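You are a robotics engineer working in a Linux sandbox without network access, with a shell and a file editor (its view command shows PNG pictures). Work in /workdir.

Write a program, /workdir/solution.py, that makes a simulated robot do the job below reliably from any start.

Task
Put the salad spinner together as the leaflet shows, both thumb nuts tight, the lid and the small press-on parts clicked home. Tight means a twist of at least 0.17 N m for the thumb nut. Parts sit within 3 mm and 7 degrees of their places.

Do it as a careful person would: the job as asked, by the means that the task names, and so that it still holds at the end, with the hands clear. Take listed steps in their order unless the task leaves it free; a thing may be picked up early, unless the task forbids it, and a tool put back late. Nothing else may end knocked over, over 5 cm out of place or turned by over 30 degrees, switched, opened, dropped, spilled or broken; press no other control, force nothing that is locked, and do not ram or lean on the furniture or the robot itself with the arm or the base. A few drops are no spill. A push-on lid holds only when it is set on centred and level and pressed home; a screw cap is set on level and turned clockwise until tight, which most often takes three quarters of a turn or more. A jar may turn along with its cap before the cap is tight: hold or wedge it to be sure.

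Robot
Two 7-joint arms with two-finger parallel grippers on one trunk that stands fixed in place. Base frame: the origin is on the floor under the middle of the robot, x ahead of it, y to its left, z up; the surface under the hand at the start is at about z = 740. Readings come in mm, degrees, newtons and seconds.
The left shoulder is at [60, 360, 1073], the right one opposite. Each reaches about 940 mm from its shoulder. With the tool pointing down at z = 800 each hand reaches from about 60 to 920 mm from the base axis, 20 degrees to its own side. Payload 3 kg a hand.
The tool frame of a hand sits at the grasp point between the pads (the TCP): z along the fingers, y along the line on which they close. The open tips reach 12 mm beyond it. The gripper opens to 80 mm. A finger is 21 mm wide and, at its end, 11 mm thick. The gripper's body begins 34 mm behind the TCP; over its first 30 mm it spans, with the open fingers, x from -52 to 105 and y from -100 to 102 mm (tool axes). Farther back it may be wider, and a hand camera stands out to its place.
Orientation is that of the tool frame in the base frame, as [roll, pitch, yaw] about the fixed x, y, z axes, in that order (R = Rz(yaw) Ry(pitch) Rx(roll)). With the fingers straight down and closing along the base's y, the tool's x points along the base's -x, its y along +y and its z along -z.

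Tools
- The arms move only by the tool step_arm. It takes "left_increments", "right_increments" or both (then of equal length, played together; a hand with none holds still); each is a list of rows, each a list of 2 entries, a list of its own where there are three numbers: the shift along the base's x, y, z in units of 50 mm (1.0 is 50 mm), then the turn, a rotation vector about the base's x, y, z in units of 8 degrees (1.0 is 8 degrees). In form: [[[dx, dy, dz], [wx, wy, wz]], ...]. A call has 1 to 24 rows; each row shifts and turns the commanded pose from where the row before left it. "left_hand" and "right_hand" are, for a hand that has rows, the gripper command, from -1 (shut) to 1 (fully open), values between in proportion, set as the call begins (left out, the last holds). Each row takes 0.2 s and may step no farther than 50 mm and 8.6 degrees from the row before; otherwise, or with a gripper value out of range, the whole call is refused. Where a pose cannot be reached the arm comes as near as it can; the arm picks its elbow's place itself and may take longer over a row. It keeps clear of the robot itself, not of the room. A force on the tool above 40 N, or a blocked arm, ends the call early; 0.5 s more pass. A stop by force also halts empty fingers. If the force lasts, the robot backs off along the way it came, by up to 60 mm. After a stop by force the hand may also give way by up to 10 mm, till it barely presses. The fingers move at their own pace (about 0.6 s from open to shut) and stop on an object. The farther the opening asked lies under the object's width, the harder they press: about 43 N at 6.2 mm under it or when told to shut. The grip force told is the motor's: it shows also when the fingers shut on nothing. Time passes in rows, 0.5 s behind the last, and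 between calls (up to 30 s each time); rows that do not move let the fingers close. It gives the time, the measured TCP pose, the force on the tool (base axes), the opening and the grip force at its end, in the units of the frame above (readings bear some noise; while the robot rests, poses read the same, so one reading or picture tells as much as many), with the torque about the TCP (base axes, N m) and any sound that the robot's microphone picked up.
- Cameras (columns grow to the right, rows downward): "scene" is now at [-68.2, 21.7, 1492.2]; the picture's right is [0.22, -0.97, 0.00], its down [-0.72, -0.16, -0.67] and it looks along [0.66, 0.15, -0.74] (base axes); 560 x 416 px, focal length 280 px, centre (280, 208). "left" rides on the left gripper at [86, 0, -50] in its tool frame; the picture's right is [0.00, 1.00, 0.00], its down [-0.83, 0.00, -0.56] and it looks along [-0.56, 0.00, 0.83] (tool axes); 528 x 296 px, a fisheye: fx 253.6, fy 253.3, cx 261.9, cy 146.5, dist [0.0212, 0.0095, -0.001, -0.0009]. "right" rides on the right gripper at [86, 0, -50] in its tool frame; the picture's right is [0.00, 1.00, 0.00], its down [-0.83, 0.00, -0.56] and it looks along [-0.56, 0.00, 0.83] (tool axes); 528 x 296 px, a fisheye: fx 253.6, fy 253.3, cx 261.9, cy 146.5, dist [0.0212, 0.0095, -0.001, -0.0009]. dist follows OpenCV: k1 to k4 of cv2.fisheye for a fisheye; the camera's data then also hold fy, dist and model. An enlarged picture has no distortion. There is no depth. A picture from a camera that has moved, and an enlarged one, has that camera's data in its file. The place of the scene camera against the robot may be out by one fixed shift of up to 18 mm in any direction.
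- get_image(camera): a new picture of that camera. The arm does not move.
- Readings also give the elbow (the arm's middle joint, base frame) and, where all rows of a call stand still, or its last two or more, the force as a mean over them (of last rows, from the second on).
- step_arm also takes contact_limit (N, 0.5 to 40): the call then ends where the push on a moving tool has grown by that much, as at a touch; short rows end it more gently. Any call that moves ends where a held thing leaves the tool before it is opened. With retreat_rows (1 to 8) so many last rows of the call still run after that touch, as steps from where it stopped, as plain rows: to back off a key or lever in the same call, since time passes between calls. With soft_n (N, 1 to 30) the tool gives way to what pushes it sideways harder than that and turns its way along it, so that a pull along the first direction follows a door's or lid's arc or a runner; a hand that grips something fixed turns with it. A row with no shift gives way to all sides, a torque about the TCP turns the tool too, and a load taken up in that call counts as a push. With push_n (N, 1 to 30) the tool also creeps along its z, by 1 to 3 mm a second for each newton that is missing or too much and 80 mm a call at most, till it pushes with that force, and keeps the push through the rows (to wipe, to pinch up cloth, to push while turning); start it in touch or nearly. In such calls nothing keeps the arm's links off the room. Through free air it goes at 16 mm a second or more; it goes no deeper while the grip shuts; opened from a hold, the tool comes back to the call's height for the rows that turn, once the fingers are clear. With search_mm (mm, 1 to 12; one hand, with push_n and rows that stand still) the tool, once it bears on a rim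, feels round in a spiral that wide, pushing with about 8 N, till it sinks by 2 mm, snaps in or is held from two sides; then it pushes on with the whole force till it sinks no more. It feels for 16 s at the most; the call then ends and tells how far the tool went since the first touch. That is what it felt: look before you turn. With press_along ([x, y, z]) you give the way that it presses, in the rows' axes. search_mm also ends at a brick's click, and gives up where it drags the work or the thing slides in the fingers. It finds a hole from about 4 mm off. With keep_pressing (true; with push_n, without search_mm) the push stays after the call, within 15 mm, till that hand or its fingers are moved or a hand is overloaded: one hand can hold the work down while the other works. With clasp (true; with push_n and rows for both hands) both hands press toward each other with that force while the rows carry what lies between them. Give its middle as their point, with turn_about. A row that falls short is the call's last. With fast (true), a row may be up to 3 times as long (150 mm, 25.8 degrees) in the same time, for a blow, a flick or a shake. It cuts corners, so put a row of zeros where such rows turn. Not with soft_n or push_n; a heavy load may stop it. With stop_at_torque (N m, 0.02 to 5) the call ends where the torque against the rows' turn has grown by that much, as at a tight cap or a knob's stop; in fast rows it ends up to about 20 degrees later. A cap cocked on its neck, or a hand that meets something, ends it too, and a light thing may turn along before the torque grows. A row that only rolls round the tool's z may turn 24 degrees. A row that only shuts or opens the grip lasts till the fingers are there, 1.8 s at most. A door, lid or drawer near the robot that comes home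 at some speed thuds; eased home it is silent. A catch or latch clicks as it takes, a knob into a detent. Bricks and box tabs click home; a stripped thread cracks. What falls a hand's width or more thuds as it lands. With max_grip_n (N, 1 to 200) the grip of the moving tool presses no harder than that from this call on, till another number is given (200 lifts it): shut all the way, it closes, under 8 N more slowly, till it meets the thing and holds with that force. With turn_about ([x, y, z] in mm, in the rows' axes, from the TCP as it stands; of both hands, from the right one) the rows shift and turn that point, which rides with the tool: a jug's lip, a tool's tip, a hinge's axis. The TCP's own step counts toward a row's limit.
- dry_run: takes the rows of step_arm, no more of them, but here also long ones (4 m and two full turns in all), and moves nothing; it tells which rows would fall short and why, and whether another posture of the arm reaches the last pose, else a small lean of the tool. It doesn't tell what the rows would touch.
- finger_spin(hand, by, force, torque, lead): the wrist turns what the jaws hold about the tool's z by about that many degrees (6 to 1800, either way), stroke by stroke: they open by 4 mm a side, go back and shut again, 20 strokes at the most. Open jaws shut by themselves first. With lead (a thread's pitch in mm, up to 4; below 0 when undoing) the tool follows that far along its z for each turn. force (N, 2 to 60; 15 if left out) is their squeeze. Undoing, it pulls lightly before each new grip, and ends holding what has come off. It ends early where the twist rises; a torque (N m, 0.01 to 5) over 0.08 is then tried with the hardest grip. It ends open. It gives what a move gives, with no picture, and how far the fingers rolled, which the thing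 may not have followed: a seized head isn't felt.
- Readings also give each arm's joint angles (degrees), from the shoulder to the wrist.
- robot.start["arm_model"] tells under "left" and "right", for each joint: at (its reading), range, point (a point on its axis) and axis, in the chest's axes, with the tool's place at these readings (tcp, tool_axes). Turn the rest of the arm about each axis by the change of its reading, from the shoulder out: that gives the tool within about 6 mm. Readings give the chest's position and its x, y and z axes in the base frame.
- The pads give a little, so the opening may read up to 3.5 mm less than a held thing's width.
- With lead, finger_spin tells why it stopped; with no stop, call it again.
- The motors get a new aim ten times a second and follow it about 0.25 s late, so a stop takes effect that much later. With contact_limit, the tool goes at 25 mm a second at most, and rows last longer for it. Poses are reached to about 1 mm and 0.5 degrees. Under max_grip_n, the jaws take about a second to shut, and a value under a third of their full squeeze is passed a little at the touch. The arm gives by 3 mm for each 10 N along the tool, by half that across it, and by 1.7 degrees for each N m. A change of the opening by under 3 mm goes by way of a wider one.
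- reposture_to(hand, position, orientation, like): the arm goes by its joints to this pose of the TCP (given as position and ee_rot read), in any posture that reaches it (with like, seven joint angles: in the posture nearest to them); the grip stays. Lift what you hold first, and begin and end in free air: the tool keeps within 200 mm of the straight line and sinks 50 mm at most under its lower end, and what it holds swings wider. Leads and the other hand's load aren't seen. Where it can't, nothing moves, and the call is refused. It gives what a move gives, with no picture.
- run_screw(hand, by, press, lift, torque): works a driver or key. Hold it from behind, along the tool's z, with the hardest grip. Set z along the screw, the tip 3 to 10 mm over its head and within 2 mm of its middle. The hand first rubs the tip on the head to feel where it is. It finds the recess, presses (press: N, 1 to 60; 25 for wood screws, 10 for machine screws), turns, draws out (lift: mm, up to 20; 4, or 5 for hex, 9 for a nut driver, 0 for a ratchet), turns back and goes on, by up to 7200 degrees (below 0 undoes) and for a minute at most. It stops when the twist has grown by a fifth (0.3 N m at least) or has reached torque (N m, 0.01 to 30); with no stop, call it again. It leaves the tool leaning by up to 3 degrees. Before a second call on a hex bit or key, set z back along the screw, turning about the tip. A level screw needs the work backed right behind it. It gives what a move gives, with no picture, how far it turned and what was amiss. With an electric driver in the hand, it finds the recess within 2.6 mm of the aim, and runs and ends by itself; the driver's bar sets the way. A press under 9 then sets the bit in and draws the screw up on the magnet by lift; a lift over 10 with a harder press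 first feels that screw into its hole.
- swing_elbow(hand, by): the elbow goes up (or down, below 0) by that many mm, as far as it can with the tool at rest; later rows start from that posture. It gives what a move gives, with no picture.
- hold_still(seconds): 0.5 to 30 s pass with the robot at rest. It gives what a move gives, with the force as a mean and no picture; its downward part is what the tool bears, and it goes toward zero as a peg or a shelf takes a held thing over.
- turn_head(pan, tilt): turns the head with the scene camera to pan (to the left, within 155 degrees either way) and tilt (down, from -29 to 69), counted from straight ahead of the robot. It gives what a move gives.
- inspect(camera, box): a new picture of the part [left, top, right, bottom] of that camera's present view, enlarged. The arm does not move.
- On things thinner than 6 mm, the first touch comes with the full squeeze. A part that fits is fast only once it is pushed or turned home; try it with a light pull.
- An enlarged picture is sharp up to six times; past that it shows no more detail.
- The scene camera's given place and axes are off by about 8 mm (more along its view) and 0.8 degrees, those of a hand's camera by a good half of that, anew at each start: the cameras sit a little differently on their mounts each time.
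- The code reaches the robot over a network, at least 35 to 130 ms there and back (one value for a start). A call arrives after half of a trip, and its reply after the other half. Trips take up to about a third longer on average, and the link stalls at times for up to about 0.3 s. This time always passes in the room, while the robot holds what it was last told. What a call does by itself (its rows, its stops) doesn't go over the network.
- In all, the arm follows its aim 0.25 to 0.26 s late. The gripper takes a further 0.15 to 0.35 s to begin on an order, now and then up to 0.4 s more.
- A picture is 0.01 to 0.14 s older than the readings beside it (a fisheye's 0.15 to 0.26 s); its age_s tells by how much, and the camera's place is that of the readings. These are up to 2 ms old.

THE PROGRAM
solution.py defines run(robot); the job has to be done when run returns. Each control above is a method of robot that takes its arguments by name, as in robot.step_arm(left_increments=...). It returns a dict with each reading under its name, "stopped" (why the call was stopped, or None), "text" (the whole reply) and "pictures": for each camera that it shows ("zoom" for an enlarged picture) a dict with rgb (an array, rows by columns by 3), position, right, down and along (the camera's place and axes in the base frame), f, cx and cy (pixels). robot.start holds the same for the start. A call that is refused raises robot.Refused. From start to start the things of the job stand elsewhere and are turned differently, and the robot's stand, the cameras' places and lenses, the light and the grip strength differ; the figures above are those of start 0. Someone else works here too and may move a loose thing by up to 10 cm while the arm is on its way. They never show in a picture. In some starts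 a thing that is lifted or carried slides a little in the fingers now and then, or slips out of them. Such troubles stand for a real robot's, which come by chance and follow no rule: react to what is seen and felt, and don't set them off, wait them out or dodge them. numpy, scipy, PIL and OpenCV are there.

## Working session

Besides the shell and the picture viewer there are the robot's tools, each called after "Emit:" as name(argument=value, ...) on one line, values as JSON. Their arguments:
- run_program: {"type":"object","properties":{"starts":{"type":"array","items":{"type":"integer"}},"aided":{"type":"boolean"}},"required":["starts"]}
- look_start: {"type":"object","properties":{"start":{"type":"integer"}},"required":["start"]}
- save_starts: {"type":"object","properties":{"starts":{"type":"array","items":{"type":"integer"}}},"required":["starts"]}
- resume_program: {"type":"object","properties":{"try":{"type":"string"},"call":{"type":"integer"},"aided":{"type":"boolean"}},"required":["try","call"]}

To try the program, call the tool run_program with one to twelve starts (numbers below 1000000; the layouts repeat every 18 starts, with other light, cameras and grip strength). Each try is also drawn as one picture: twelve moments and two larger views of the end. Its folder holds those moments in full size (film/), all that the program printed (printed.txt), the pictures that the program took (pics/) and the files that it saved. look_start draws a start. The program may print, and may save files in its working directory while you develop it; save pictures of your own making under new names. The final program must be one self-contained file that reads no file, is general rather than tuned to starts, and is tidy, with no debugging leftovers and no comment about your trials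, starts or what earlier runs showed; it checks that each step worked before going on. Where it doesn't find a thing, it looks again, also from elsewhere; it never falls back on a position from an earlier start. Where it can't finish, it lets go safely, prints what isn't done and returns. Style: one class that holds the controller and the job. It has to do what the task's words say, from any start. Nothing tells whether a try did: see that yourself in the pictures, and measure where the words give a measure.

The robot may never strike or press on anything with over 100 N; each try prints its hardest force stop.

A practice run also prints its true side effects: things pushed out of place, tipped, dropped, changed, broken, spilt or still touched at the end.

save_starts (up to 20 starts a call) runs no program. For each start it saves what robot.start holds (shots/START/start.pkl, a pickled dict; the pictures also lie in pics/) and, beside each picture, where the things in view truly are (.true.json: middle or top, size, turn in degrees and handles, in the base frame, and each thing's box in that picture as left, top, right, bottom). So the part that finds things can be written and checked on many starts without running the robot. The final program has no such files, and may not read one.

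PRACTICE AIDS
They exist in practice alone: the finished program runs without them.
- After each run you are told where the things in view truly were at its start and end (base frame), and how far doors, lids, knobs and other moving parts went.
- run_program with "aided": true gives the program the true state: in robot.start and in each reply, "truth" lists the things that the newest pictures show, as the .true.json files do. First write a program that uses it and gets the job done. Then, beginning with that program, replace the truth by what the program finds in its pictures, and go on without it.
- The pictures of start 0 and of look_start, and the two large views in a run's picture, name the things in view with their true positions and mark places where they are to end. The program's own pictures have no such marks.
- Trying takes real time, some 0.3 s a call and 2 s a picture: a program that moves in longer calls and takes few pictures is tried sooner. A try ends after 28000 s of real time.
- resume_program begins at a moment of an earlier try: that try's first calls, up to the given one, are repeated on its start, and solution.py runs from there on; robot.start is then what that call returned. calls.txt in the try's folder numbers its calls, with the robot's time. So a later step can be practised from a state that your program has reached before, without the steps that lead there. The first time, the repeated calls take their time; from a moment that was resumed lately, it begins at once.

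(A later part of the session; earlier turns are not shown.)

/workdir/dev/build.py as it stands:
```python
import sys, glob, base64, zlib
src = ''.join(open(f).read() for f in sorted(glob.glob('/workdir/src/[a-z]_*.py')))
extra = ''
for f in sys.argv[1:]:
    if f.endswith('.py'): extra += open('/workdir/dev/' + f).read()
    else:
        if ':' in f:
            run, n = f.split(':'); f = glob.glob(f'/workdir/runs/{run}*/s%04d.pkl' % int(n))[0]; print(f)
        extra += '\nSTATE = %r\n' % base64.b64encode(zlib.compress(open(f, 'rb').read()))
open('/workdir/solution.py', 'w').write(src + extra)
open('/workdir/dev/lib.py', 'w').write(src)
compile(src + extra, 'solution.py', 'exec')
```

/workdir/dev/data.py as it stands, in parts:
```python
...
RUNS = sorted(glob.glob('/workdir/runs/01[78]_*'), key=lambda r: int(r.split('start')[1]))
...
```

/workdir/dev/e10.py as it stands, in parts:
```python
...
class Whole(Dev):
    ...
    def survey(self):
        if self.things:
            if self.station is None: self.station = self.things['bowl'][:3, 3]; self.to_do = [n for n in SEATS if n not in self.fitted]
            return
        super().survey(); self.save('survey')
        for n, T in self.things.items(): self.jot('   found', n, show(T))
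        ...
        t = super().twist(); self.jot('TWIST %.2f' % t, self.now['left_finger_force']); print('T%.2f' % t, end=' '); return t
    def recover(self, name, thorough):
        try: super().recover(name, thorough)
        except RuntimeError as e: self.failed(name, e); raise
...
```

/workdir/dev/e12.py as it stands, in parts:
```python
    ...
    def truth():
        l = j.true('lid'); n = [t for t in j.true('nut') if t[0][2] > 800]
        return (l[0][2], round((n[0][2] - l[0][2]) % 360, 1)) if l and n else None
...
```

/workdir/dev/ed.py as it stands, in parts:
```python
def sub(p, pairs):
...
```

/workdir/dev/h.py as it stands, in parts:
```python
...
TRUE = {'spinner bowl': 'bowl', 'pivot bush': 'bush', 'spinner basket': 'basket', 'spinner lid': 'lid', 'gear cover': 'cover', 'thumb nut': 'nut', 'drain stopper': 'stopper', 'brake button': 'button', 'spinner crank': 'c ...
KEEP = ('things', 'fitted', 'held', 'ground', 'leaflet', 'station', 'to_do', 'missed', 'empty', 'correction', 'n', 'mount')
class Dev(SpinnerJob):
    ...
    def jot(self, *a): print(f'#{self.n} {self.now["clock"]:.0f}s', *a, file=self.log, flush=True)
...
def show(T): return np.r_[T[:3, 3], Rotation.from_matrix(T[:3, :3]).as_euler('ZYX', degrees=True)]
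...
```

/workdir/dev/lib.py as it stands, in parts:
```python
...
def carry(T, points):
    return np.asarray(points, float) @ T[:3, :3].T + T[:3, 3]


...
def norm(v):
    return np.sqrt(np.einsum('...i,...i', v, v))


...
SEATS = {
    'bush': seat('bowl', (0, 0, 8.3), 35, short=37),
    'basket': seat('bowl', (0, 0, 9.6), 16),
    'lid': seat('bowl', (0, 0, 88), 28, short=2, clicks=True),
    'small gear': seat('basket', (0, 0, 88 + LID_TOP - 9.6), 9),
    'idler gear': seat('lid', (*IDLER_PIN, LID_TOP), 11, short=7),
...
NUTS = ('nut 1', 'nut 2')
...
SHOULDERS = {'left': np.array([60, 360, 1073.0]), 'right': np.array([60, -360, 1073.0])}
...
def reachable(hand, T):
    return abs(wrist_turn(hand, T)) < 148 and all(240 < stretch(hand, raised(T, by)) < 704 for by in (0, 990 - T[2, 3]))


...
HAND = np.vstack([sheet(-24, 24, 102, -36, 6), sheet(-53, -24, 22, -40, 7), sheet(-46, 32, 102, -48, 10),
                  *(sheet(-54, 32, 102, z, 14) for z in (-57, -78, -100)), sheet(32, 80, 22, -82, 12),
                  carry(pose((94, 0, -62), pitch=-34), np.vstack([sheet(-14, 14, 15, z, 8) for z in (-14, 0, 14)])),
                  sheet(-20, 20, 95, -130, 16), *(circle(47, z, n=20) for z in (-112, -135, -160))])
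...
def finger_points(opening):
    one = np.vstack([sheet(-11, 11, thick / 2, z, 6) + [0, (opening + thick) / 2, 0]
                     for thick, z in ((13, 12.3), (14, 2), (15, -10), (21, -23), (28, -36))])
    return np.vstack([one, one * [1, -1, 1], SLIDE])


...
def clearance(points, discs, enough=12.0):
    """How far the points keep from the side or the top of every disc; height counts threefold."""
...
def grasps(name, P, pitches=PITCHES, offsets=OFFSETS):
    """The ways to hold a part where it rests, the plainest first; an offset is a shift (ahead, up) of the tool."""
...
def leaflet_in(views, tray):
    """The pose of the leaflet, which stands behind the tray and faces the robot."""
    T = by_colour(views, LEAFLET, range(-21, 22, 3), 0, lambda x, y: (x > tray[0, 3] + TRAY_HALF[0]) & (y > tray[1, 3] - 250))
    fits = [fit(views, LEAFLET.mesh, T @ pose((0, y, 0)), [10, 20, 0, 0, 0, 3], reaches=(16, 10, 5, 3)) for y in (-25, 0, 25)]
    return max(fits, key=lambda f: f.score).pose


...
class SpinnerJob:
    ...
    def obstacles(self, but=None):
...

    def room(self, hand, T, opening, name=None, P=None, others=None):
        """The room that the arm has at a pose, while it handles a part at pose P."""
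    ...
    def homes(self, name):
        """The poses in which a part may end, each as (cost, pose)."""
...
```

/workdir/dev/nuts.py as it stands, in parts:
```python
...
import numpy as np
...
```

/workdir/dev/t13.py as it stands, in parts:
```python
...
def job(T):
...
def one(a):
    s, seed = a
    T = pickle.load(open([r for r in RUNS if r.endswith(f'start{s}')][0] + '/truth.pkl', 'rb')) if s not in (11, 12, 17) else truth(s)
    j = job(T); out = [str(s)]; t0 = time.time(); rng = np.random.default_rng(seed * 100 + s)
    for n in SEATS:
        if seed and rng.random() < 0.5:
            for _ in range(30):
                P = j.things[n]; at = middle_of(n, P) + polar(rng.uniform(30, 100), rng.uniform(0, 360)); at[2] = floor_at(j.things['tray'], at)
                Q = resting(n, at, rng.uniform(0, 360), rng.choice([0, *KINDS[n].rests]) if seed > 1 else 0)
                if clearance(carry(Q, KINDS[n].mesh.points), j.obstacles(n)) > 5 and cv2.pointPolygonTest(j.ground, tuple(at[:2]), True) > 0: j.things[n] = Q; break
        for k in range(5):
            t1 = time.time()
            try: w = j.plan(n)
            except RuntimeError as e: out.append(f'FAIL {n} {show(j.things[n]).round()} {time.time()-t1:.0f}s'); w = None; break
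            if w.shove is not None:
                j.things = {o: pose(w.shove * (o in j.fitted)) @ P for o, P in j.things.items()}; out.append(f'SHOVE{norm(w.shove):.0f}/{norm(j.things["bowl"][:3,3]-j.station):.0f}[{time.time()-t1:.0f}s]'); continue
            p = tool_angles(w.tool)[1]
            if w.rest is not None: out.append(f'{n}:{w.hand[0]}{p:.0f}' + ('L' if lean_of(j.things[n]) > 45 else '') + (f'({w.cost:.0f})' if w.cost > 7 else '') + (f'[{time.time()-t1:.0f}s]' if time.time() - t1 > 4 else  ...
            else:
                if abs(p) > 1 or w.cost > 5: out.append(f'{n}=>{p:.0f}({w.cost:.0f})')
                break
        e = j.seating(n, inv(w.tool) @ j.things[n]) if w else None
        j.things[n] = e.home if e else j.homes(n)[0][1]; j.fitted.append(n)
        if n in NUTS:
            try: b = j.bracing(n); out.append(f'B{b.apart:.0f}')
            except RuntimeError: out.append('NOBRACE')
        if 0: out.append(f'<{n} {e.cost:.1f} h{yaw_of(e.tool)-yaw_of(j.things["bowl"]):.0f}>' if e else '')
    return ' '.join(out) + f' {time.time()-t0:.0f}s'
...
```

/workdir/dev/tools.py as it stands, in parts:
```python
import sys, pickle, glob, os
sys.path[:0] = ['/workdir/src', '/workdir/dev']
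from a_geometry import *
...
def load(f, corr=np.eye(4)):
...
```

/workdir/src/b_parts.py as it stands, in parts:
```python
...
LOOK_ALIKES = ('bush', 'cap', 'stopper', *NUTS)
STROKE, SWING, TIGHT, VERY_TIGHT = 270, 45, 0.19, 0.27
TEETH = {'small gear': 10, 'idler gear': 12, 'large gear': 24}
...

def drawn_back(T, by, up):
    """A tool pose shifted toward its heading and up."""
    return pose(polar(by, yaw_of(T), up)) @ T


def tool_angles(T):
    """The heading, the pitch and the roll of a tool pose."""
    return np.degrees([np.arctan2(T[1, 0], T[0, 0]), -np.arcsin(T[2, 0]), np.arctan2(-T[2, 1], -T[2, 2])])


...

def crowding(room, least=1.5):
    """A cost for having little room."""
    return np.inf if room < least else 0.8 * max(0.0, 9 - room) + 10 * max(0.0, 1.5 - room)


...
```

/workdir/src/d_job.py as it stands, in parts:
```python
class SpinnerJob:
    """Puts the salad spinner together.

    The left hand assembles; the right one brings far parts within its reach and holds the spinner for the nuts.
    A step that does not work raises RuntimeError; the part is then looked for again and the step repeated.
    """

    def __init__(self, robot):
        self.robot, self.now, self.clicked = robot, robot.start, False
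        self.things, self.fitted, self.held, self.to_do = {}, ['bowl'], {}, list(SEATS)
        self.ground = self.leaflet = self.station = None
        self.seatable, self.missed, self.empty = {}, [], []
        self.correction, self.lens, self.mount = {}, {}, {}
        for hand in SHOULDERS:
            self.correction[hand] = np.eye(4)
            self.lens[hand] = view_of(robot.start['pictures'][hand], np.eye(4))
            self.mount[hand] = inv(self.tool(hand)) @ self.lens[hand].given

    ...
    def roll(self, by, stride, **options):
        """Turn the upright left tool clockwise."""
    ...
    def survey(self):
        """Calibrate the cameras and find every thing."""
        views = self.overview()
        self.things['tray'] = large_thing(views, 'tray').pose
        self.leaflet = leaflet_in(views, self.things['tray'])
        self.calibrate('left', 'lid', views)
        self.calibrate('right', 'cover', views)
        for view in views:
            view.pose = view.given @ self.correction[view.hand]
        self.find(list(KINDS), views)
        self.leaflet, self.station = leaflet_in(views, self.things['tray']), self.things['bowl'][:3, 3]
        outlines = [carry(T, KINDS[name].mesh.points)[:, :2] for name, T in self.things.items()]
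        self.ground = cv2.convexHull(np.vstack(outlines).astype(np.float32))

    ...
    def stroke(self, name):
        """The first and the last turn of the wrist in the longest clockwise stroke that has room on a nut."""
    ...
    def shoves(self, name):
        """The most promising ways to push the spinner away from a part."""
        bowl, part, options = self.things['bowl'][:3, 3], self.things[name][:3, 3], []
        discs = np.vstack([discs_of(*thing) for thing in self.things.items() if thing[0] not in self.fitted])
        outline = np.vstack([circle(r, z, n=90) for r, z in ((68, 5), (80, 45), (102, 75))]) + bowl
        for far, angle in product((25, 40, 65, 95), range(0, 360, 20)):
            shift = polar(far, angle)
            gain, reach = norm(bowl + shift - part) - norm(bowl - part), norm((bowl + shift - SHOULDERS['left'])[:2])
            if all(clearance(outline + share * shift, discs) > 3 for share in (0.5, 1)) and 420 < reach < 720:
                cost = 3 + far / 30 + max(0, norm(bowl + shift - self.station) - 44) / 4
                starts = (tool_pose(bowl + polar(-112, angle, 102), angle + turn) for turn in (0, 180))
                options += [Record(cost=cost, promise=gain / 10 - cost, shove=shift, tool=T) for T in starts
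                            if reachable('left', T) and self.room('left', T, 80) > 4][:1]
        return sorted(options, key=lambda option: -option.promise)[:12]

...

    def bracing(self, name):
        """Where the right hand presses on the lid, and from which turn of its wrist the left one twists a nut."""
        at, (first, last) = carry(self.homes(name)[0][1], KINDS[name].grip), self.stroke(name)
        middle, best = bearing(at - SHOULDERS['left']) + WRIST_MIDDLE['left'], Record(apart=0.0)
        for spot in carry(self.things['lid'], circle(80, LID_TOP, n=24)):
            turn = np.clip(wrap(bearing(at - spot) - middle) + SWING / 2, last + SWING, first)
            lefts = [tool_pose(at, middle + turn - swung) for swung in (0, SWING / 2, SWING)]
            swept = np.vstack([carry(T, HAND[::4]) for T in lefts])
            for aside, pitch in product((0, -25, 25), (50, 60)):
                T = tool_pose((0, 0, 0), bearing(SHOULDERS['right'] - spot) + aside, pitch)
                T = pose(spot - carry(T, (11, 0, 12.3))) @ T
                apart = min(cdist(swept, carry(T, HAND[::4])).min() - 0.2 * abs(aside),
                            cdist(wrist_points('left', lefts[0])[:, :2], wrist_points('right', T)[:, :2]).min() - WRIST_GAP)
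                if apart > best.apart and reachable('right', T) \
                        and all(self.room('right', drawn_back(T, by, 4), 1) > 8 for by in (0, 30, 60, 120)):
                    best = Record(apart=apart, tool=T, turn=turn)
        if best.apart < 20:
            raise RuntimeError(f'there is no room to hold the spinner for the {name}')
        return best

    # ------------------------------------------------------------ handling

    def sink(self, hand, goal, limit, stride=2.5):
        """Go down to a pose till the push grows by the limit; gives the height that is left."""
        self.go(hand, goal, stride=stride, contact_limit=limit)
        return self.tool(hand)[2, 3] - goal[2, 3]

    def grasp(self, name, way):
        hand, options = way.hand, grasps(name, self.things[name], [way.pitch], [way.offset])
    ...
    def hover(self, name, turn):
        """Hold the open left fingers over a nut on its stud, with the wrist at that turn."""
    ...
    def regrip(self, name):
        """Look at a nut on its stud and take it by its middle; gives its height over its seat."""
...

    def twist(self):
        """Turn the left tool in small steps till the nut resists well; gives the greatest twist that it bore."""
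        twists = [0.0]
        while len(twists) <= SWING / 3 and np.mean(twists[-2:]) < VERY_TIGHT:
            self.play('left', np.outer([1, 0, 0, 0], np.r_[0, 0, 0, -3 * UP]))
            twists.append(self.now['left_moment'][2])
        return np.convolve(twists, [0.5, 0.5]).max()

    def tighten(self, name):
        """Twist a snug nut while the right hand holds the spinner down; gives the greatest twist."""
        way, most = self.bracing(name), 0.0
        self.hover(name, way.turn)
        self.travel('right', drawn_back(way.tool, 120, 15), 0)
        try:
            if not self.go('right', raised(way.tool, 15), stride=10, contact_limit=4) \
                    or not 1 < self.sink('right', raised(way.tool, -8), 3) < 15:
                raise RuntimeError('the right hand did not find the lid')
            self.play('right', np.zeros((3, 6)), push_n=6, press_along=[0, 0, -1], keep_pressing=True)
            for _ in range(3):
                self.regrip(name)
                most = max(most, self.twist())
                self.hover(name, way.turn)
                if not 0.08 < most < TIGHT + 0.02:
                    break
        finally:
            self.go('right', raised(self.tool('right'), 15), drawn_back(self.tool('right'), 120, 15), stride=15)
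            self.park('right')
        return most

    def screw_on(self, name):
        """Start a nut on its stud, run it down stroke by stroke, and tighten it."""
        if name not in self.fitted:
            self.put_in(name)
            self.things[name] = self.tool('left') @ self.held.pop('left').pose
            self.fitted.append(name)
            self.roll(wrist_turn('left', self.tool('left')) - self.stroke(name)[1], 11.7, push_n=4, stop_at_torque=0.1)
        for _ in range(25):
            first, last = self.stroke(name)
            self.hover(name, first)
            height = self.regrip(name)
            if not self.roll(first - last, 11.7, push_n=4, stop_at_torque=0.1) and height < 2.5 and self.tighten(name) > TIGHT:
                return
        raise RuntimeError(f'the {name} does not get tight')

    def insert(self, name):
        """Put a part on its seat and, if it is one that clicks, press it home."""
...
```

Emit:
resume_program(try="039_start4", call=345, aided=true)

```text
start 4: the program ran to its end; ended at 836 s after 183 calls; force stops 0; side effects: none; picture: runs/042_start4/film.png
truly, at the start (base frame, mm): spinner bowl middle [710.0, 198.0, 790.0], turned 175.0 degrees; pivot bush middle [623.0, -35.0, 752.0], turned -3.0 degrees; spinner basket middle [846.0, 476.0, 792.0], turned 8.0 degrees; small gear middle [550.0, -39.0, 749.0], turned -173.0 degrees; idler gear middle [607.0, -301.0, 745.0], turned 139.0 degrees; large gear middle [532.0, 280.0, 764.0], turned -124.0 degrees; gear cover middle [745.0, -114.0, 758.0], turned -90.0 degrees; spinner crank middle [505.0, 75.0, 753.0], turned -112.0 degrees; spinner lid middle [615.0, 449.0, 778.0], turned -94.0 degrees; thumb nut middle [616.0, 29.0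, 747.0], turned -9.0 degrees; thumb nut middle [621.0, -152.0, 751.0], turned 21.0 degrees; brake button middle [507.0, -130.0, 755.0], turned 90.0 degrees; drain stopper middle [662.0, -310.0, 751.0], turned 20.0 degrees; axle cap middle [663.0, -32.0, 750.0], turned -177.0 degrees; spinner grip middle [514.0, -184.0, 759.0], turned 65.0 degrees; gear tray middle [645.0, -114.0, 749.0], turned -90.0 degrees
truly, at the end (base frame, mm): spinner bowl middle [709.0, 200.0, 790.0], turned 166.0 degrees; spinner basket middle [707.0, 195.0, 802.0], turned -28.0 degrees; large gear middle [652.0, 209.0, 869.0], turned -83.0 degrees; gear cover middle [695.0, 207.0, 859.0], turned 166.0 degrees; spinner crank middle [505.0, 75.0, 753.0], turned -112.0 degrees; spinner lid middle [708.0, 195.0, 866.0], turned 166.0 degrees; thumb nut middle [759.0, 183.0, 868.0], turned -138.0 degrees; thumb nut middle [621.0, -152.0, 751.0], turned 21.0 degrees; brake button middle [507.0, -130.0, 755.0], turned 90.0 degrees; drain stopper middle [662.0, -310.0, 751.0], turned 20.0 degrees; axle cap middle [663.0, -32.0, 750.0], turned -177.0 degrees; spinner grip middle [514.0, -184.0, 759.0], turned 65.0 degrees; spinner leaflet middle [999.0, 75.0, 873.0], turned -87.0 degrees; red napkin middle [616.0, -646.0, 762.0]; gear tray middle [645.0, -114.0, 749.0], turned -90.0 degrees
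(169.0, 80.0) grip 18.2 P 4 thr 0.1 stride 1.5: STOP [ 0.  -2.4] M 0.01 0.03 Fz -0.2
(169.0, 80.0) grip 21.9 P 4 thr 0.14 stride 1.5: STOP [-0.1 -7.2] M -0.02 0.04 Fz 0.4
(169.0, 76.0) grip 21.9 P 4 thr 0.17 stride 1.5: STOP [ -0.5 -12.7] M 0.03 -0.07 Fz -0.2
(169.0, 73.0) grip 21.8 P 4 thr 0.2 stride 1.5: STOP [ -0.6 -16.2] M 0.0 -0.09 Fz 0.4
(169.0, 70.0) grip 20.6 P 4 thr 0.23 stride 1.5: STOP [ -0.8 -21.5] M -0.05 -0.13 Fz 0.8
(169.0, 66.0) grip 21.7 P 4 thr 0.2 stride 4: STOP [ -1.2 -20.7] M 0.01 -0.08 Fz 1.1
(169.0, 66.0) grip 21.3 P 4 thr 0.24 stride 4: STOP [ -1. -24.] M -0.01 -0.06 Fz 0.2
(169.0, 64.0) grip 18.2 P 4 thr 0.28 stride 4: ran [ -1.7 -34.8] M -0.03 0.12 Fz 3.0
(168.0, 64.0) grip 19.5 P 4 thr 0.28 stride 10: ran [ -1.3 -34.7] M 0.03 0.09 Fz 3.5
(168.0, 64.0) grip 18.9 P 7 thr 0.28 stride 10: ran [ -2.1 -34.8] M 0.01 0.13 Fz 7.2
(168.0, 64.0) grip 38.3 P 4 thr 0.26 stride 1.5: STOP [ 0.  -0.9] M 0.02 -0.09 Fz -0.1
(168.0, 62.0) grip 37.7 P 4 thr 0.32 stride 1.5: STOP [-0.2 -3.6] M 0.01 -0.02 Fz 1.2
(167.0, 60.0) grip 38.0 P 7 thr 0.32 stride 1.5: STOP [ 0. -1.] M 0.0 -0.09 Fz 1.2
(167.0, 58.0) grip 38.4 P 7 thr 0.38 stride 1.5: STOP [-0.2 -3.5] M -0.01 -0.02 Fz 0.2
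(167.0, 58.0) grip 38.3 P 10 thr 0.38 stride 1.5: STOP [-0.7 -5.1] M 0.02 0.01 Fz 1.2
(167.0, 57.0) grip 38.5 P 10 thr 0.45 stride 4: ran [ -2.2 -34.4] M 0.0 0.23 Fz 9.2
(166.0, 56.0)
```

```bash
cd /workdir
cat dev/ed.py; python - <<'EOF'
import sys; sys.path.insert(0, '/workdir/dev')
from ed import sub
sub('d_job.py', [
 (("    def bracing(self, name):", "    # ------------------------------------------------------------ handling"), ""),
 (("    def twist(self):", "    def screw_on(self, name):"), '''    def tighten(self, name):
        """Twist a snug nut slowly; True once it has borne a twist well above the one that is asked for.

        Where the fingers slip first, the next grip tries a smaller twist.
        """
        for limit in TWISTS:
            self.hover(name, self.stroke(name)[0])
            self.regrip(name)
            if not self.roll(SWING, 3, push_n=5, stop_at_torque=limit) and 'torque' in self.now['stopped']:
                return True
        return False

'''),
 ("and self.tighten(name) > TIGHT:", "and self.tighten(name):"),
 ("brings far parts within its reach and holds the spinner for the nuts.", "brings far parts within its reach."),
 ("self.ground = self.leaflet = self.station = None", "self.ground = self.leaflet = None"),
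 ("self.leaflet, self.station = leaflet_in(views, self.things['tray']), self.things['bowl'][:3, 3]", "self.leaflet = leaflet_in(views, self.things['tray'])"),
 ("cost = 3 + far / 30 + max(0, norm(bowl + shift - self.station) - 44) / 4", "cost = 3 + far / 30"),
])
sub('b_parts.py', [
 ("STROKE, SWING, TIGHT, VERY_TIGHT = 270, 45, 0.19, 0.27", "STROKE, SWING, TWISTS = 270, 44, (0.3, 0.25, 0.23, 0.21, 0.21)"),
 (("def drawn_back(T, by, up):", "def tool_angles(T):"), ""),
])
EOF
grep -n "handling" -B3 -A3 src/d_job.py | head -20; grep -n "def screw_on" -B3 src/d_job.py;  grep -n "def tool_angles" -B4 src/b_parts.py
```

```text
def sub(p, pairs):
    p = '/workdir/src/' + p; s=open(p).read()
    for a,b in pairs:
        if isinstance(a, tuple):
            i=s.index(a[0]); k=s.index(a[1], i) if a[1] else len(s); s=s[:i]+b+s[k:]
        else:
            assert s.count(a)==1, (s.count(a), a); s=s.replace(a,b)
    open(p,'w').write(s)
476-            raise RuntimeError(f'there is no room to take the {name}')
477-        return best
478-
479:    # ------------------------------------------------------------ handling
480-
481-    def sink(self, hand, goal, limit, stride=2.5):
482-        """Go down to a pose till the push grows by the limit; gives the height that is left."""
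683-                return True
684-        return False
685-
686:    def screw_on(self, name):
196-    """Fingers down, the camera toward heading; a pitch above 0 lowers the camera's side."""
197-    return pose(at, heading, pitch, 180)
198-
199-
200:def tool_angles(T):
```

```bash
cd /workdir; python - <<'EOF'
import re
s = open('dev/e10.py').read()
i = s.index("    def bracing"); k = s.index("    def recover")
s = s[:i] + """    def roll(self, by, stride, **o):
        r = super().roll(by, stride, **o)
        if o.get('stop_at_torque', 0) > 0.15: self.jot('TWIST', o['stop_at_torque'], 'ran' if r else 'STOP'); print('T%.2f%s' % (o['stop_at_torque'], '-' if r else '+'), end=' ')
        return r
""" + s[k:]
s = s.replace("            if self.station is None: self.station = self.things['bowl'][:3, 3]; self.to_do = [n for n in SEATS if n not in self.fitted]\n", "            self.to_do = [n for n in self.to_do if n not in self.fitted[:-1] and (n in NUTS or n not in self.fitted)]\n")
open('dev/e10.py', 'w').write(s)
s = open('dev/h.py').read().replace("'station', ", ""); open('dev/h.py', 'w').write(s)
s = open('dev/t13.py').read()
i = s.index("        if n in NUTS:\n            try: b"); k = s.index("        if 0: out")
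s = s[:i] + s[k:]; open('dev/t13.py', 'w').write(s)
s = open('dev/nuts.py').read().replace("'t'", "'t'"); open('dev/nuts.py', 'w').write(s)
EOF
export OMP_NUM_THREADS=1 OPENBLAS_NUM_THREADS=1; python dev/build.py h.py e10.py; cd dev; timeout 570 python t13.py 0
```

```text
0 small gear:r0 idler gear:r0 cover=>16(1) button:r-8 grip:l-40L grip:r30L(11) 6s
1 bush=>0(7) basket=>-24(2) idler gear:r24 large gear:r0 cover=>24(2) nut 1:r-32 button:r0 SHOVE95/95[1s] crank:l-24 cap:l-32 grip:r0 11s
2 basket=>-8(1) small gear:r0 idler gear:l-8(9) cover:r16 cover=>-24(3) nut 2:r0 stopper:r0 crank:r0 cap=>0(6) 4s
3 basket=>-8(1) small gear:r0 idler gear:l-16 large gear:r0 cover:r0 cover=>-32(6) nut 1:r0 button:r0 stopper:r0 cap:r0 grip:r0 5s
4 basket=>-8(1) idler gear:r0 cover=>-16(1) nut 1:l-32 stopper:r0 6s
5 bush:l16 basket=>-8(1) FAIL idler gear [ 499. -106.  744.  119.    0.    0.] 14s nut 1:r0 nut 2:l24 stopper:r0 crank=>0(7) 22s
6 basket=>-8(1) lid=>30(6) small gear:l24 large gear:r0 cover=>8(1) nut 1:r-24 SHOVE95/95[5s] crank:l-40 10s
7 bush:l16 basket=>-24(2) small gear:r24 idler gear:l-24 cover=>-24(3) nut 1:r0 nut 2:r0 SHOVE95/95[4s] crank:l-16 cap:r0 grip:r0 14s
8 bush:l30[4s] basket=>-8(1) small gear:r0 idler gear:r0 cover=>30(4) nut 2:r0 stopper:r0L stopper:r16L crank:l-16 cap:r0 grip:r16 10s
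9 bush:r8 basket=>-16(1) small gear:r0 cover=>8(1) nut 1:l24 stopper:r16 grip:l-40 7s
10 bush:l16 idler gear:l-24 cover=>-16(1) nut 2:l24 stopper:r0 crank:r-32 cap:r0 grip:r0 10s
11 large gear:r-16 cover=>8(1) button:r0 stopper:r0 grip:r0 3s
12 bush:r0 basket=>-8(1) idler gear:l-8 large gear:r0 cover=>16(2) nut 2:l-24 button:r0 crank:l-16 grip:r0 7s
13 bush=>0(6) nut 1:l16 nut 2:r8 stopper:r16 5s
14 SHOVE95/95[1s] basket=>-8(1) SHOVE95/95[1s] cover=>30(4) nut 1:r0 crank:r0 cap:r-32 grip:r-32 6s
15 basket=>30(3) small gear:l30(11)[6s] cover=>24(2) nut 1:r0 stopper:l-48 SHOVE95/95[1s] crank:l-24 grip:l-16 11s
16 bush:l-24 small gear:l-8 idler gear:r0 cover=>8(1) nut 1:l16 nut 2:r-16 cap:r0 grip:r0 6s
17 basket=>-24(2) grip:r0 1s
```

```bash
cd /workdir/dev; cat > t24.py <<'EOF'
from t13 import *
s = int(sys.argv[1]); name = sys.argv[2]
T = pickle.load(open([r for r in RUNS if r.endswith(f'start{s}')][0] + '/truth.pkl', 'rb')) if s not in (11, 12, 17) else truth(s)
j = job(T)
for n in SEATS:
    if n == name: break
    j.things[n] = j.homes(n)[0][1]; j.fitted.append(n)
P = j.things[name]
for n, Q in j.things.items():
    if norm((Q - P)[:2, 3]) < 260: print(n, show(Q), norm((Q - P)[:2, 3]).round())
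others = j.obstacles(name); out = []
for way in grasps(name, P):
    for hand in SHOULDERS:
        if reachable(hand, way.tool):
            Tt = way.tool
            body, tips = carry(Tt, HAND), carry(Tt, finger_points(way.width + 10))
            out.append((j.room(hand, Tt, way.width + 10, name, P, others), hand, tool_angles(Tt)[:2].round(), way.offset, clearance(body, others), clearance(tips, others)))
for o in sorted(out, key=lambda o: -o[0])[:10]: print(o)
EOF
python t24.py 5 "idler gear"; grep -n "idler" ../runs/039_start5/log.txt | cut -c1-230 | head
```

```text
idler gear [ 499. -106.  744.  119.    0.    0.] 0.0
large gear [660.  56. 744. -90.   0.   0.] 228.0
crank [ 624.9  -172.73  740.   -164.      0.      0.  ] 142.0
nut 1 [ 575. -252.  740. -130.    0.    0.] 165.0
button [ 540.    8.  744. -144.    0.    0.] 121.0
stopper [ 700. -210.  740.  -48.    0.    0.] 226.0
grip [547.  95. 744.  42.   0.   0.] 207.0
tray [645. -14. 740. -90.   0.   0.] 173.0
(np.float64(0.6917120067721285), 'left', array([-151.,   30.]), (-4, 0), np.float64(12.0), np.float64(0.6917120067721285))
(np.float64(0.6917120067721285), 'right', array([-151.,   30.]), (-4, 0), np.float64(12.0), np.float64(0.6917120067721285))
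(np.float64(0.6846441008017212), 'left', array([29., 16.]), (4, 0), np.float64(12.0), np.float64(0.6846441008017212))
(np.float64(0.6846441008017212), 'right', array([29., 16.]), (4, 0), np.float64(12.0), np.float64(0.6846441008017212))
(np.float64(0.6846441008017212), 'left', array([-151.,  -16.]), (-4, 0), np.float64(12.0), np.float64(0.6846441008017212))
(np.float64(0.6846441008017212), 'right', array([-151.,  -16.]), (-4, 0), np.float64(12.0), np.float64(0.6846441008017212))
(np.float64(0.5223092215015868), 'left', array([29., 24.]), (4, 0), np.float64(10.577229246297293), np.float64(0.5223092215015868))
(np.float64(0.5223092215015868), 'right', array([29., 24.]), (4, 0), np.float64(10.577229246297293), np.float64(0.5223092215015868))
(np.float64(0.5223092215015868), 'left', array([-151.,  -24.]), (-4, 0), np.float64(12.0), np.float64(0.5223092215015868))
(np.float64(0.5223092215015868), 'right', array([-151.,  -24.]), (-4, 0), np.float64(12.0), np.float64(0.5223092215015868))
87:#52 90s    locate idler gear [ 499.8 -106.1  744.    -0.8    0.     0. ] moved [ -3.3   4.1   0.    0.    0.  -12.8] score 0.66 144
138:#52 90s    found idler gear [ 499.8 -106.1  744.    -0.8    0.     0. ]
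309:#174 356s INSERT idler gear
310:#174 356s PLAN idler gear [ 499.8 -106.1  744.    -0.8    0.     0. ] cost 9.9 ('left', array([ 499.8, -106.1,  768.4,   29.2,    8. ,  180. ]), (0, 6.5), array([530. , -80. , 744. ,  46.9,   0. ,   0. ]))
316:#179 384s    locate idler gear [ 499.4 -105.5  744.    -1.2    0.     0. ] moved [ -0.4   0.6   0.    0.    0.  -13.2] score 0.56 272
324:#186 392s FAILED idler gear the idler gear was not gripped [([499.0, -106.0, 749.0], [744.0, 754.0], 119.0, 0)]
376:#216 438s    locate idler gear [ 499.9 -106.2  744.    -0.6    0.     0. ] moved [  2.8  -1.8   0.    0.    0.  -12.6] score 0.63 142
402:#216 438s INSERT idler gear
403:#216 438s PLAN idler gear [ 499.9 -106.2  744.    -0.6    0.     0. ] cost 9.7 ('left', array([ 499.9, -106.2,  769.6,   29.4,   16. ,  180. ]), (0, 6.5), array([530. , -80. , 744. ,  46.9,   0. ,   0. ]))
408:#220 477s    locate idler gear [ 499.3 -105.8  744.    28.9    0.     0. ] moved [-0.7  0.5  0.   0.   0.  16.9] score 0.56 263
```

```bash
cd /workdir; python - <<'EOF'
import sys; sys.path.insert(0, '/workdir/dev')
from ed import sub
sub('b_parts.py', [("def crowding(room, least=1.5):", "def crowding(room, least=-1.0):")])
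EOF
export OMP_NUM_THREADS=1 OPENBLAS_NUM_THREADS=1; python dev/build.py h.py e10.py; cd dev; timeout 280 python t13.py 0 | grep -E "FAIL|\([0-9][0-9]\)"; echo; timeout 290 python t13.py 1
```

```text
0 small gear:r0 idler gear:r0 cover=>16(1) button:r-8 grip:l-40L grip:r30L(11) 6s
5 bush:l16 basket=>-8(1) idler gear:l16(19)[13s] nut 1:r0 nut 2:l24 stopper:r0 crank=>0(7) 22s
15 basket=>30(3) small gear:l30(11)[7s] cover=>24(2) nut 1:r0 stopper:l-48 SHOVE95/95[7s] crank:l-24 grip:l-16 20s

0 lid=>-8(4) small gear:r0 idler gear:r0 button:r-8 stopper:r8 crank:r0 grip:l-24 5s
1 bush=>0(7) large gear:r0 cover:r-32 cover=>24(2) nut 1:r0 button:r0 SHOVE95/95[1s] crank:l-24 cap:l-32 grip:r0 9s
2 basket=>-8(1) SHOVE65/65[5s] lid:l0 small gear:r0 idler gear:l-8 cover:r16 cover=>-24(3) nut 2:r0 stopper:r0 crank:r0 SHOVE95/62[5s] 13s
3 small gear:r0 idler gear:l-16 cover:r0 cover=>-24(3) nut 1:r0 button:r0 stopper:r0 cap:r0 grip:r0 4s
4 basket=>-8(1) idler gear:r0 cover=>-16(1) nut 1:l-32 nut 2:r0 stopper:r0 5s
5 bush:l16 basket=>-8(1) idler gear:l16(19)[13s] nut 2:l24 stopper:r0 crank=>0(7) 20s
6 lid:l0 small gear:l24 large gear:r0 cover=>8(1) nut 1:r0 SHOVE95/95[5s] stopper:r0 crank:l16 9s
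7 bush:l16 basket=>-16(1) small gear:r24 idler gear:l8 large gear:l-16 cover=>-24(3) nut 1:r0 button:l-40 SHOVE95/95[4s] crank:l-24 13s
8 bush:l30 basket=>-8(1) small gear:r0 idler gear:r0 large gear:l8 cover=>-8(1) nut 2:r0 stopper:r0L stopper:r16L crank:l-16 cap:r0 grip:r16 8s
9 bush:r8 basket=>-16(1) small gear:r0 nut 2:r0 grip:l-32 3s
10 bush:l16 idler gear:l8 large gear:l8 cover=>-16(1) nut 2:l24 crank:r-32 cap:r0 grip:r0 11s
11 large gear:l-16 cover=>8(1) button:r0 stopper:r0 grip:r0 2s
12 basket=>-8(1) idler gear:l-8 large gear:r0 cover=>16(2) nut 2:l-16 button:r0 stopper:l-8 crank:l-16 grip:r0 5s
13 bush:r0 small gear=>0(6) nut 1:l16 nut 2:r8 grip:r16 6s
14 SHOVE95/95[1s] SHOVE95/146[1s] cover:r0 cover=>-24(3) nut 1:r0 crank:r0 cap:r-32 grip:r0 7s
15 basket=>30(3) small gear:l30(11)[7s] cover:r-8 cover=>30(3) nut 1:r0 nut 2:r0 stopper:l-32 SHOVE95/95[10s] crank:l-24 23s
16 bush:l24 idler gear:r0 cover=>8(1) nut 1:r-40 nut 2:r-16 cap:r0 grip:r0 6s
17 basket=>-24(2) large gear:l-8 1s
```

```bash
cd /workdir; python dev/build.py h.py e10.py
```

```text
(no output)
```

Emit:
run_program(starts=[1,3,5,14], aided=true)

```text
start 1: the program ran to its end; ended at 1055 s after 558 calls; force stops 0; side effects: none; picture: runs/043_start1/film.png
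truly, at the start (base frame, mm): spinner bowl middle [725.0, 221.0, 790.0], turned -175.0 degrees; pivot bush middle [680.0, 39.0, 752.0], turned 177.0 degrees; spinner basket middle [874.0, 642.0, 792.0], turned 94.0 degrees; small gear middle [558.0, 147.0, 745.0], turned -84.0 degrees; idler gear middle [632.0, 46.0, 749.0], turned -173.0 degrees; large gear middle [554.0, -251.0, 764.0], turned -162.0 degrees; gear cover middle [795.0, -64.0, 758.0], turned -90.0 degrees; spinner crank middle [878.0, 115.0, 753.0], turned -13.0 degrees; spinner lid middle [631.0, 487.0, 778.0], turned -72.0 degrees; thumb nut middle [732.0, -174.0, 751.0], turned 138.0 degrees; thumb nut middle [498.0, -140.0, 747.0], turned -26.0 degrees; brake button middle [717.0, -230.0, 751.0], turned -172.0 degrees; drain stopper middle [676.0, -44.0, 755.0], turned -165.0 degrees; axle cap middle [514.0, -94.0, 746.0], turned 150.0 degrees; spinner grip middle [644.0, -231.0, 755.0], turned 164.0 degrees; gear tray middle [695.0, -64.0, 749.0], turned -90.0 degrees
truly, at the end (base frame, mm): spinner bowl middle [725.0, 221.0, 790.0], turned -175.0 degrees; pivot bush middle [725.0, 216.0, 756.0], turned 125.0 degrees; spinner basket middle [726.0, 215.0, 802.0], turned -100.0 degrees; small gear middle [725.0, 216.0, 850.0], turned -102.0 degrees; idler gear middle [633.0, 52.0, 761.0], turned -168.0 degrees; large gear middle [554.0, -251.0, 764.0], turned -162.0 degrees; gear cover middle [808.0, -47.0, 758.0], turned -84.0 degrees; spinner crank middle [878.0, 115.0, 753.0], turned -13.0 degrees; spinner lid middle [725.0, 216.0, 866.0], turned -177.0 degrees; thumb nut middle [756.0, -154.0, 751.0], turned 143.0 degrees; thumb nut middle [498.0, -140.0, 747.0], turned -26.0 degrees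; brake button middle [717.0, -230.0, 751.0], turned -172.0 degrees; drain stopper middle [685.0, -14.0, 756.0], turned -175.0 degrees; axle cap middle [514.0, -94.0, 746.0], turned 150.0 degrees; spinner grip middle [644.0, -231.0, 755.0], turned 164.0 degrees; red napkin middle [666.0, -597.0, 762.0]
#171 idler gear: the idler gear was not gripped
#201 idler gear: the fingers met something on their way to the idler gear
#241 idler gear: the idler gear slipped out of the fingers
#354 idler gear: not found: idler gear
#457 idler gear: not found: idler gear
#558 idler gear not found: idler gear

start 3: the program ran to its end; ended at 1774 s after 1002 calls; force stops 0; side effects: spinner basket on the floor; picture: runs/043_start3/film.png
truly, at the start (base frame, mm): spinner bowl middle [590.0, 148.0, 790.0], turned 46.0 degrees; pivot bush middle [595.0, -133.0, 752.0], turned 13.0 degrees; spinner basket middle [840.0, 522.0, 792.0], turned -142.0 degrees; small gear middle [723.0, -422.0, 745.0], turned 93.0 degrees; idler gear middle [823.0, 96.0, 745.0], turned 177.0 degrees; large gear middle [742.0, -43.0, 764.0], turned 78.0 degrees; gear cover middle [758.0, -211.0, 758.0], turned -89.0 degrees; spinner crank middle [461.0, -52.0, 753.0], turned -66.0 degrees; spinner lid middle [585.0, 425.0, 778.0], turned -105.0 degrees; thumb nut middle [610.0, -422.0, 747.0], turned 42.0 degrees; thumb nut middle [462.0, -172.0, 747.0], turned 77.0 degrees; brake button middle [714.0, -353.0, 751.0], turned 139.0 degrees; drain stopper middle [635.0, -322.0, 755.0], turned -172.0 degrees; axle cap middle [546.0, -256.0, 750.0], turned 52.0 degrees; spinner grip middle [593.0, -20.0, 755.0], turned -59.0 degrees; gear tray middle [658.0, -212.0, 749.0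], turned -89.0 degrees
truly, at the end (base frame, mm): spinner bowl middle [664.0, 1024.0, 96.0], turned 80.0 degrees; pivot bush middle [675.0, 1015.0, 123.0], turned 117.0 degrees; spinner basket middle [665.0, 1028.0, 78.0], turned -152.0 degrees; small gear middle [655.0, 1040.0, 36.0], turned 34.0 degrees; idler gear middle [678.0, 1055.0, 35.0], turned -14.0 degrees; large gear middle [660.0, 1101.0, 30.0], turned 76.0 degrees; gear cover middle [649.0, 1058.0, 36.0], turned 81.0 degrees; spinner crank middle [461.0, -52.0, 753.0], turned -66.0 degrees; spinner lid middle [652.0, 1043.0, 24.0], turned 81.0 degrees; thumb nut middle [643.0, 994.0, 10.0], turned 68.0 degrees; thumb nut middle [611.0, 1072.0, 38.0], turned 119.0 degrees; brake button middle [589.0, -180.0, 755.0], turned -8.0 degrees; drain stopper middle [635.0, -322.0, 755.0], turned -172.0 degrees; axle cap middle [546.0, -256.0, 750.0], turned 52.0 degrees; spinner grip middle [593.0, -20.0, 755.0], turned -59.0 degrees; red napkin middle [616.0, -746.0, 762.0]
#63 bush: the bush is no longer where it was
#398 nut 1: the nut 1 is no longer where it was
T0.30+ #593 nut 2: the spinner is no longer where it was
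T0.30+ #772 button: the spinner is no longer where it was
#905 button: not found: lid
#1002 button not found: lid

start 5: the program ran to its end; ended at 1385 s after 818 calls; force stops 0; side effects: none; picture: runs/043_start5/film.png
truly, at the start (base frame, mm): spinner bowl middle [754.0, 299.0, 790.0], turned 4.0 degrees; pivot bush middle [608.0, 305.0, 748.0], turned -163.0 degrees; spinner basket middle [812.0, 621.0, 792.0], turned -28.0 degrees; small gear middle [554.0, 144.0, 745.0], turned 12.0 degrees; idler gear middle [499.0, -106.0, 749.0], turned 119.0 degrees; large gear middle [660.0, 56.0, 768.0], turned -90.0 degrees; gear cover middle [745.0, -14.0, 758.0], turned -90.0 degrees; spinner crank middle [610.0, -177.0, 753.0], turned -164.0 degrees; spinner lid middle [566.0, 540.0, 778.0], turned -82.0 degrees; thumb nut middle [575.0, -252.0, 747.0], turned -130.0 degrees; thumb nut middle [759.0, 153.0, 747.0], turned -135.0 degrees; brake button middle [540.0, 8.0, 755.0], turned -144.0 degrees; drain stopper middle [700.0, -210.0, 751.0], turned -48.0 degrees; axle cap middle [567.0, 221.0, 746.0], turned 178.0 degrees; spinner grip middle [547.0, 95.0, 759.0], turned 42.0 degrees; gear tray middle [645.0, -14.0, 749.0], turned -90.0 degrees
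truly, at the end (base frame, mm): spinner bowl middle [727.0, 268.0, 790.0], turned -1.0 degrees; pivot bush middle [727.0, 272.0, 756.0], turned 105.0 degrees; spinner basket middle [728.0, 273.0, 802.0], turned -30.0 degrees; small gear middle [727.0, 273.0, 850.0], turned 60.0 degrees; idler gear middle [745.0, 293.0, 850.0], turned -7.0 degrees; large gear middle [786.0, 272.0, 869.0], turned -93.0 degrees; gear cover middle [742.0, 264.0, 859.0], turned -1.0 degrees; spinner crank middle [770.0, 272.0, 891.0], turned 177.0 degrees; spinner lid middle [727.0, 272.0, 866.0], turned -1.0 degrees; thumb nut middle [675.0, 273.0, 868.0], turned -27.0 degrees; thumb nut middle [751.0, 226.0, 868.0], turned 51.0 degrees; brake button middle [727.0, 272.0, 871.0], turned -64.0 degrees; drain stopper middle [692.0, 206.0, 847.0], turned -175.0 degrees; axle cap middle [785.0, 271.0, 902.0], turned -45.0 degrees; spinner grip middle [749.0, 274.0, 900.0], turned 30.0 degrees; red napkin middle [616.0, -546.0, 762.0]
#225 small gear: the small gear does not go home
T0.30+ #492 nut 2: something is in the way of the left hand
T0.30- T0.25+ #650 button: the spinner is no longer where it was
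The salad spinner is put together.

start 14: the program ran to its end; ended at 1660 s after 903 calls; force stops 0; side effects: none; picture: runs/043_start14/film.png
truly, at the start (base frame, mm): spinner bowl middle [654.0, 146.0, 790.0], turned 173.0 degrees; pivot bush middle [792.0, 100.0, 748.0], turned -165.0 degrees; spinner basket middle [837.0, 514.0, 792.0], turned 86.0 degrees; small gear middle [474.0, 94.0, 745.0], turned 68.0 degrees; idler gear middle [642.0, -1.0, 745.0], turned -131.0 degrees; large gear middle [631.0, -144.0, 768.0], turned 41.0 degrees; gear cover middle [745.0, -164.0, 758.0], turned -90.0 degrees; spinner crank middle [515.0, -353.0, 753.0], turned 79.0 degrees; spinner lid middle [585.0, 416.0, 778.0], turned -106.0 degrees; thumb nut middle [706.0, -357.0, 747.0], turned -124.0 degrees; thumb nut middle [545.0, -127.0, 751.0], turned 61.0 degrees; brake button middle [572.0, -4.0, 751.0], turned -64.0 degrees; drain stopper middle [499.0, -137.0, 755.0], turned -13.0 degrees; axle cap middle [464.0, -237.0, 746.0], turned 89.0 degrees; spinner grip middle [827.0, -147.0, 755.0], turned 1.0 degrees; gear tray middle [645.0, -164.0, 749.0], turned -90.0 degrees
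truly, at the end (base frame, mm): spinner bowl middle [623.0, 448.0, 790.0], turned -21.0 degrees; pivot bush middle [624.0, 451.0, 756.0], turned -176.0 degrees; spinner basket middle [624.0, 451.0, 802.0], turned -131.0 degrees; small gear middle [624.0, 451.0, 850.0], turned 49.0 degrees; idler gear middle [649.0, 464.0, 850.0], turned -8.0 degrees; large gear middle [678.0, 430.0, 869.0], turned 163.0 degrees; gear cover middle [634.0, 438.0, 859.0], turned -21.0 degrees; spinner crank middle [683.0, 452.0, 893.0], turned 63.0 degrees; spinner lid middle [624.0, 451.0, 866.0], turned -21.0 degrees; thumb nut middle [630.0, 400.0, 868.0], turned 73.0 degrees; thumb nut middle [576.0, 470.0, 868.0], turned 93.0 degrees; brake button middle [623.0, 451.0, 871.0], turned 14.0 degrees; drain stopper middle [568.0, 402.0, 847.0], turned -13.0 degrees; axle cap middle [829.0, 544.0, 746.0], turned -14.0 degrees; spinner grip middle [666.0, 472.0, 872.0], turned 101.0 degrees; red napkin middle [616.0, -696.0, 762.0]
T0.30+ #367 nut 2: the spinner is no longer where it was
T0.30+ #504 button: the spinner is no longer where it was
#595 crank: the crank slipped out of the fingers
#763 grip: the grip does not sit at home
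#766 grip: the grip is no longer where it was
#903 grip the grip does not sit at home
```

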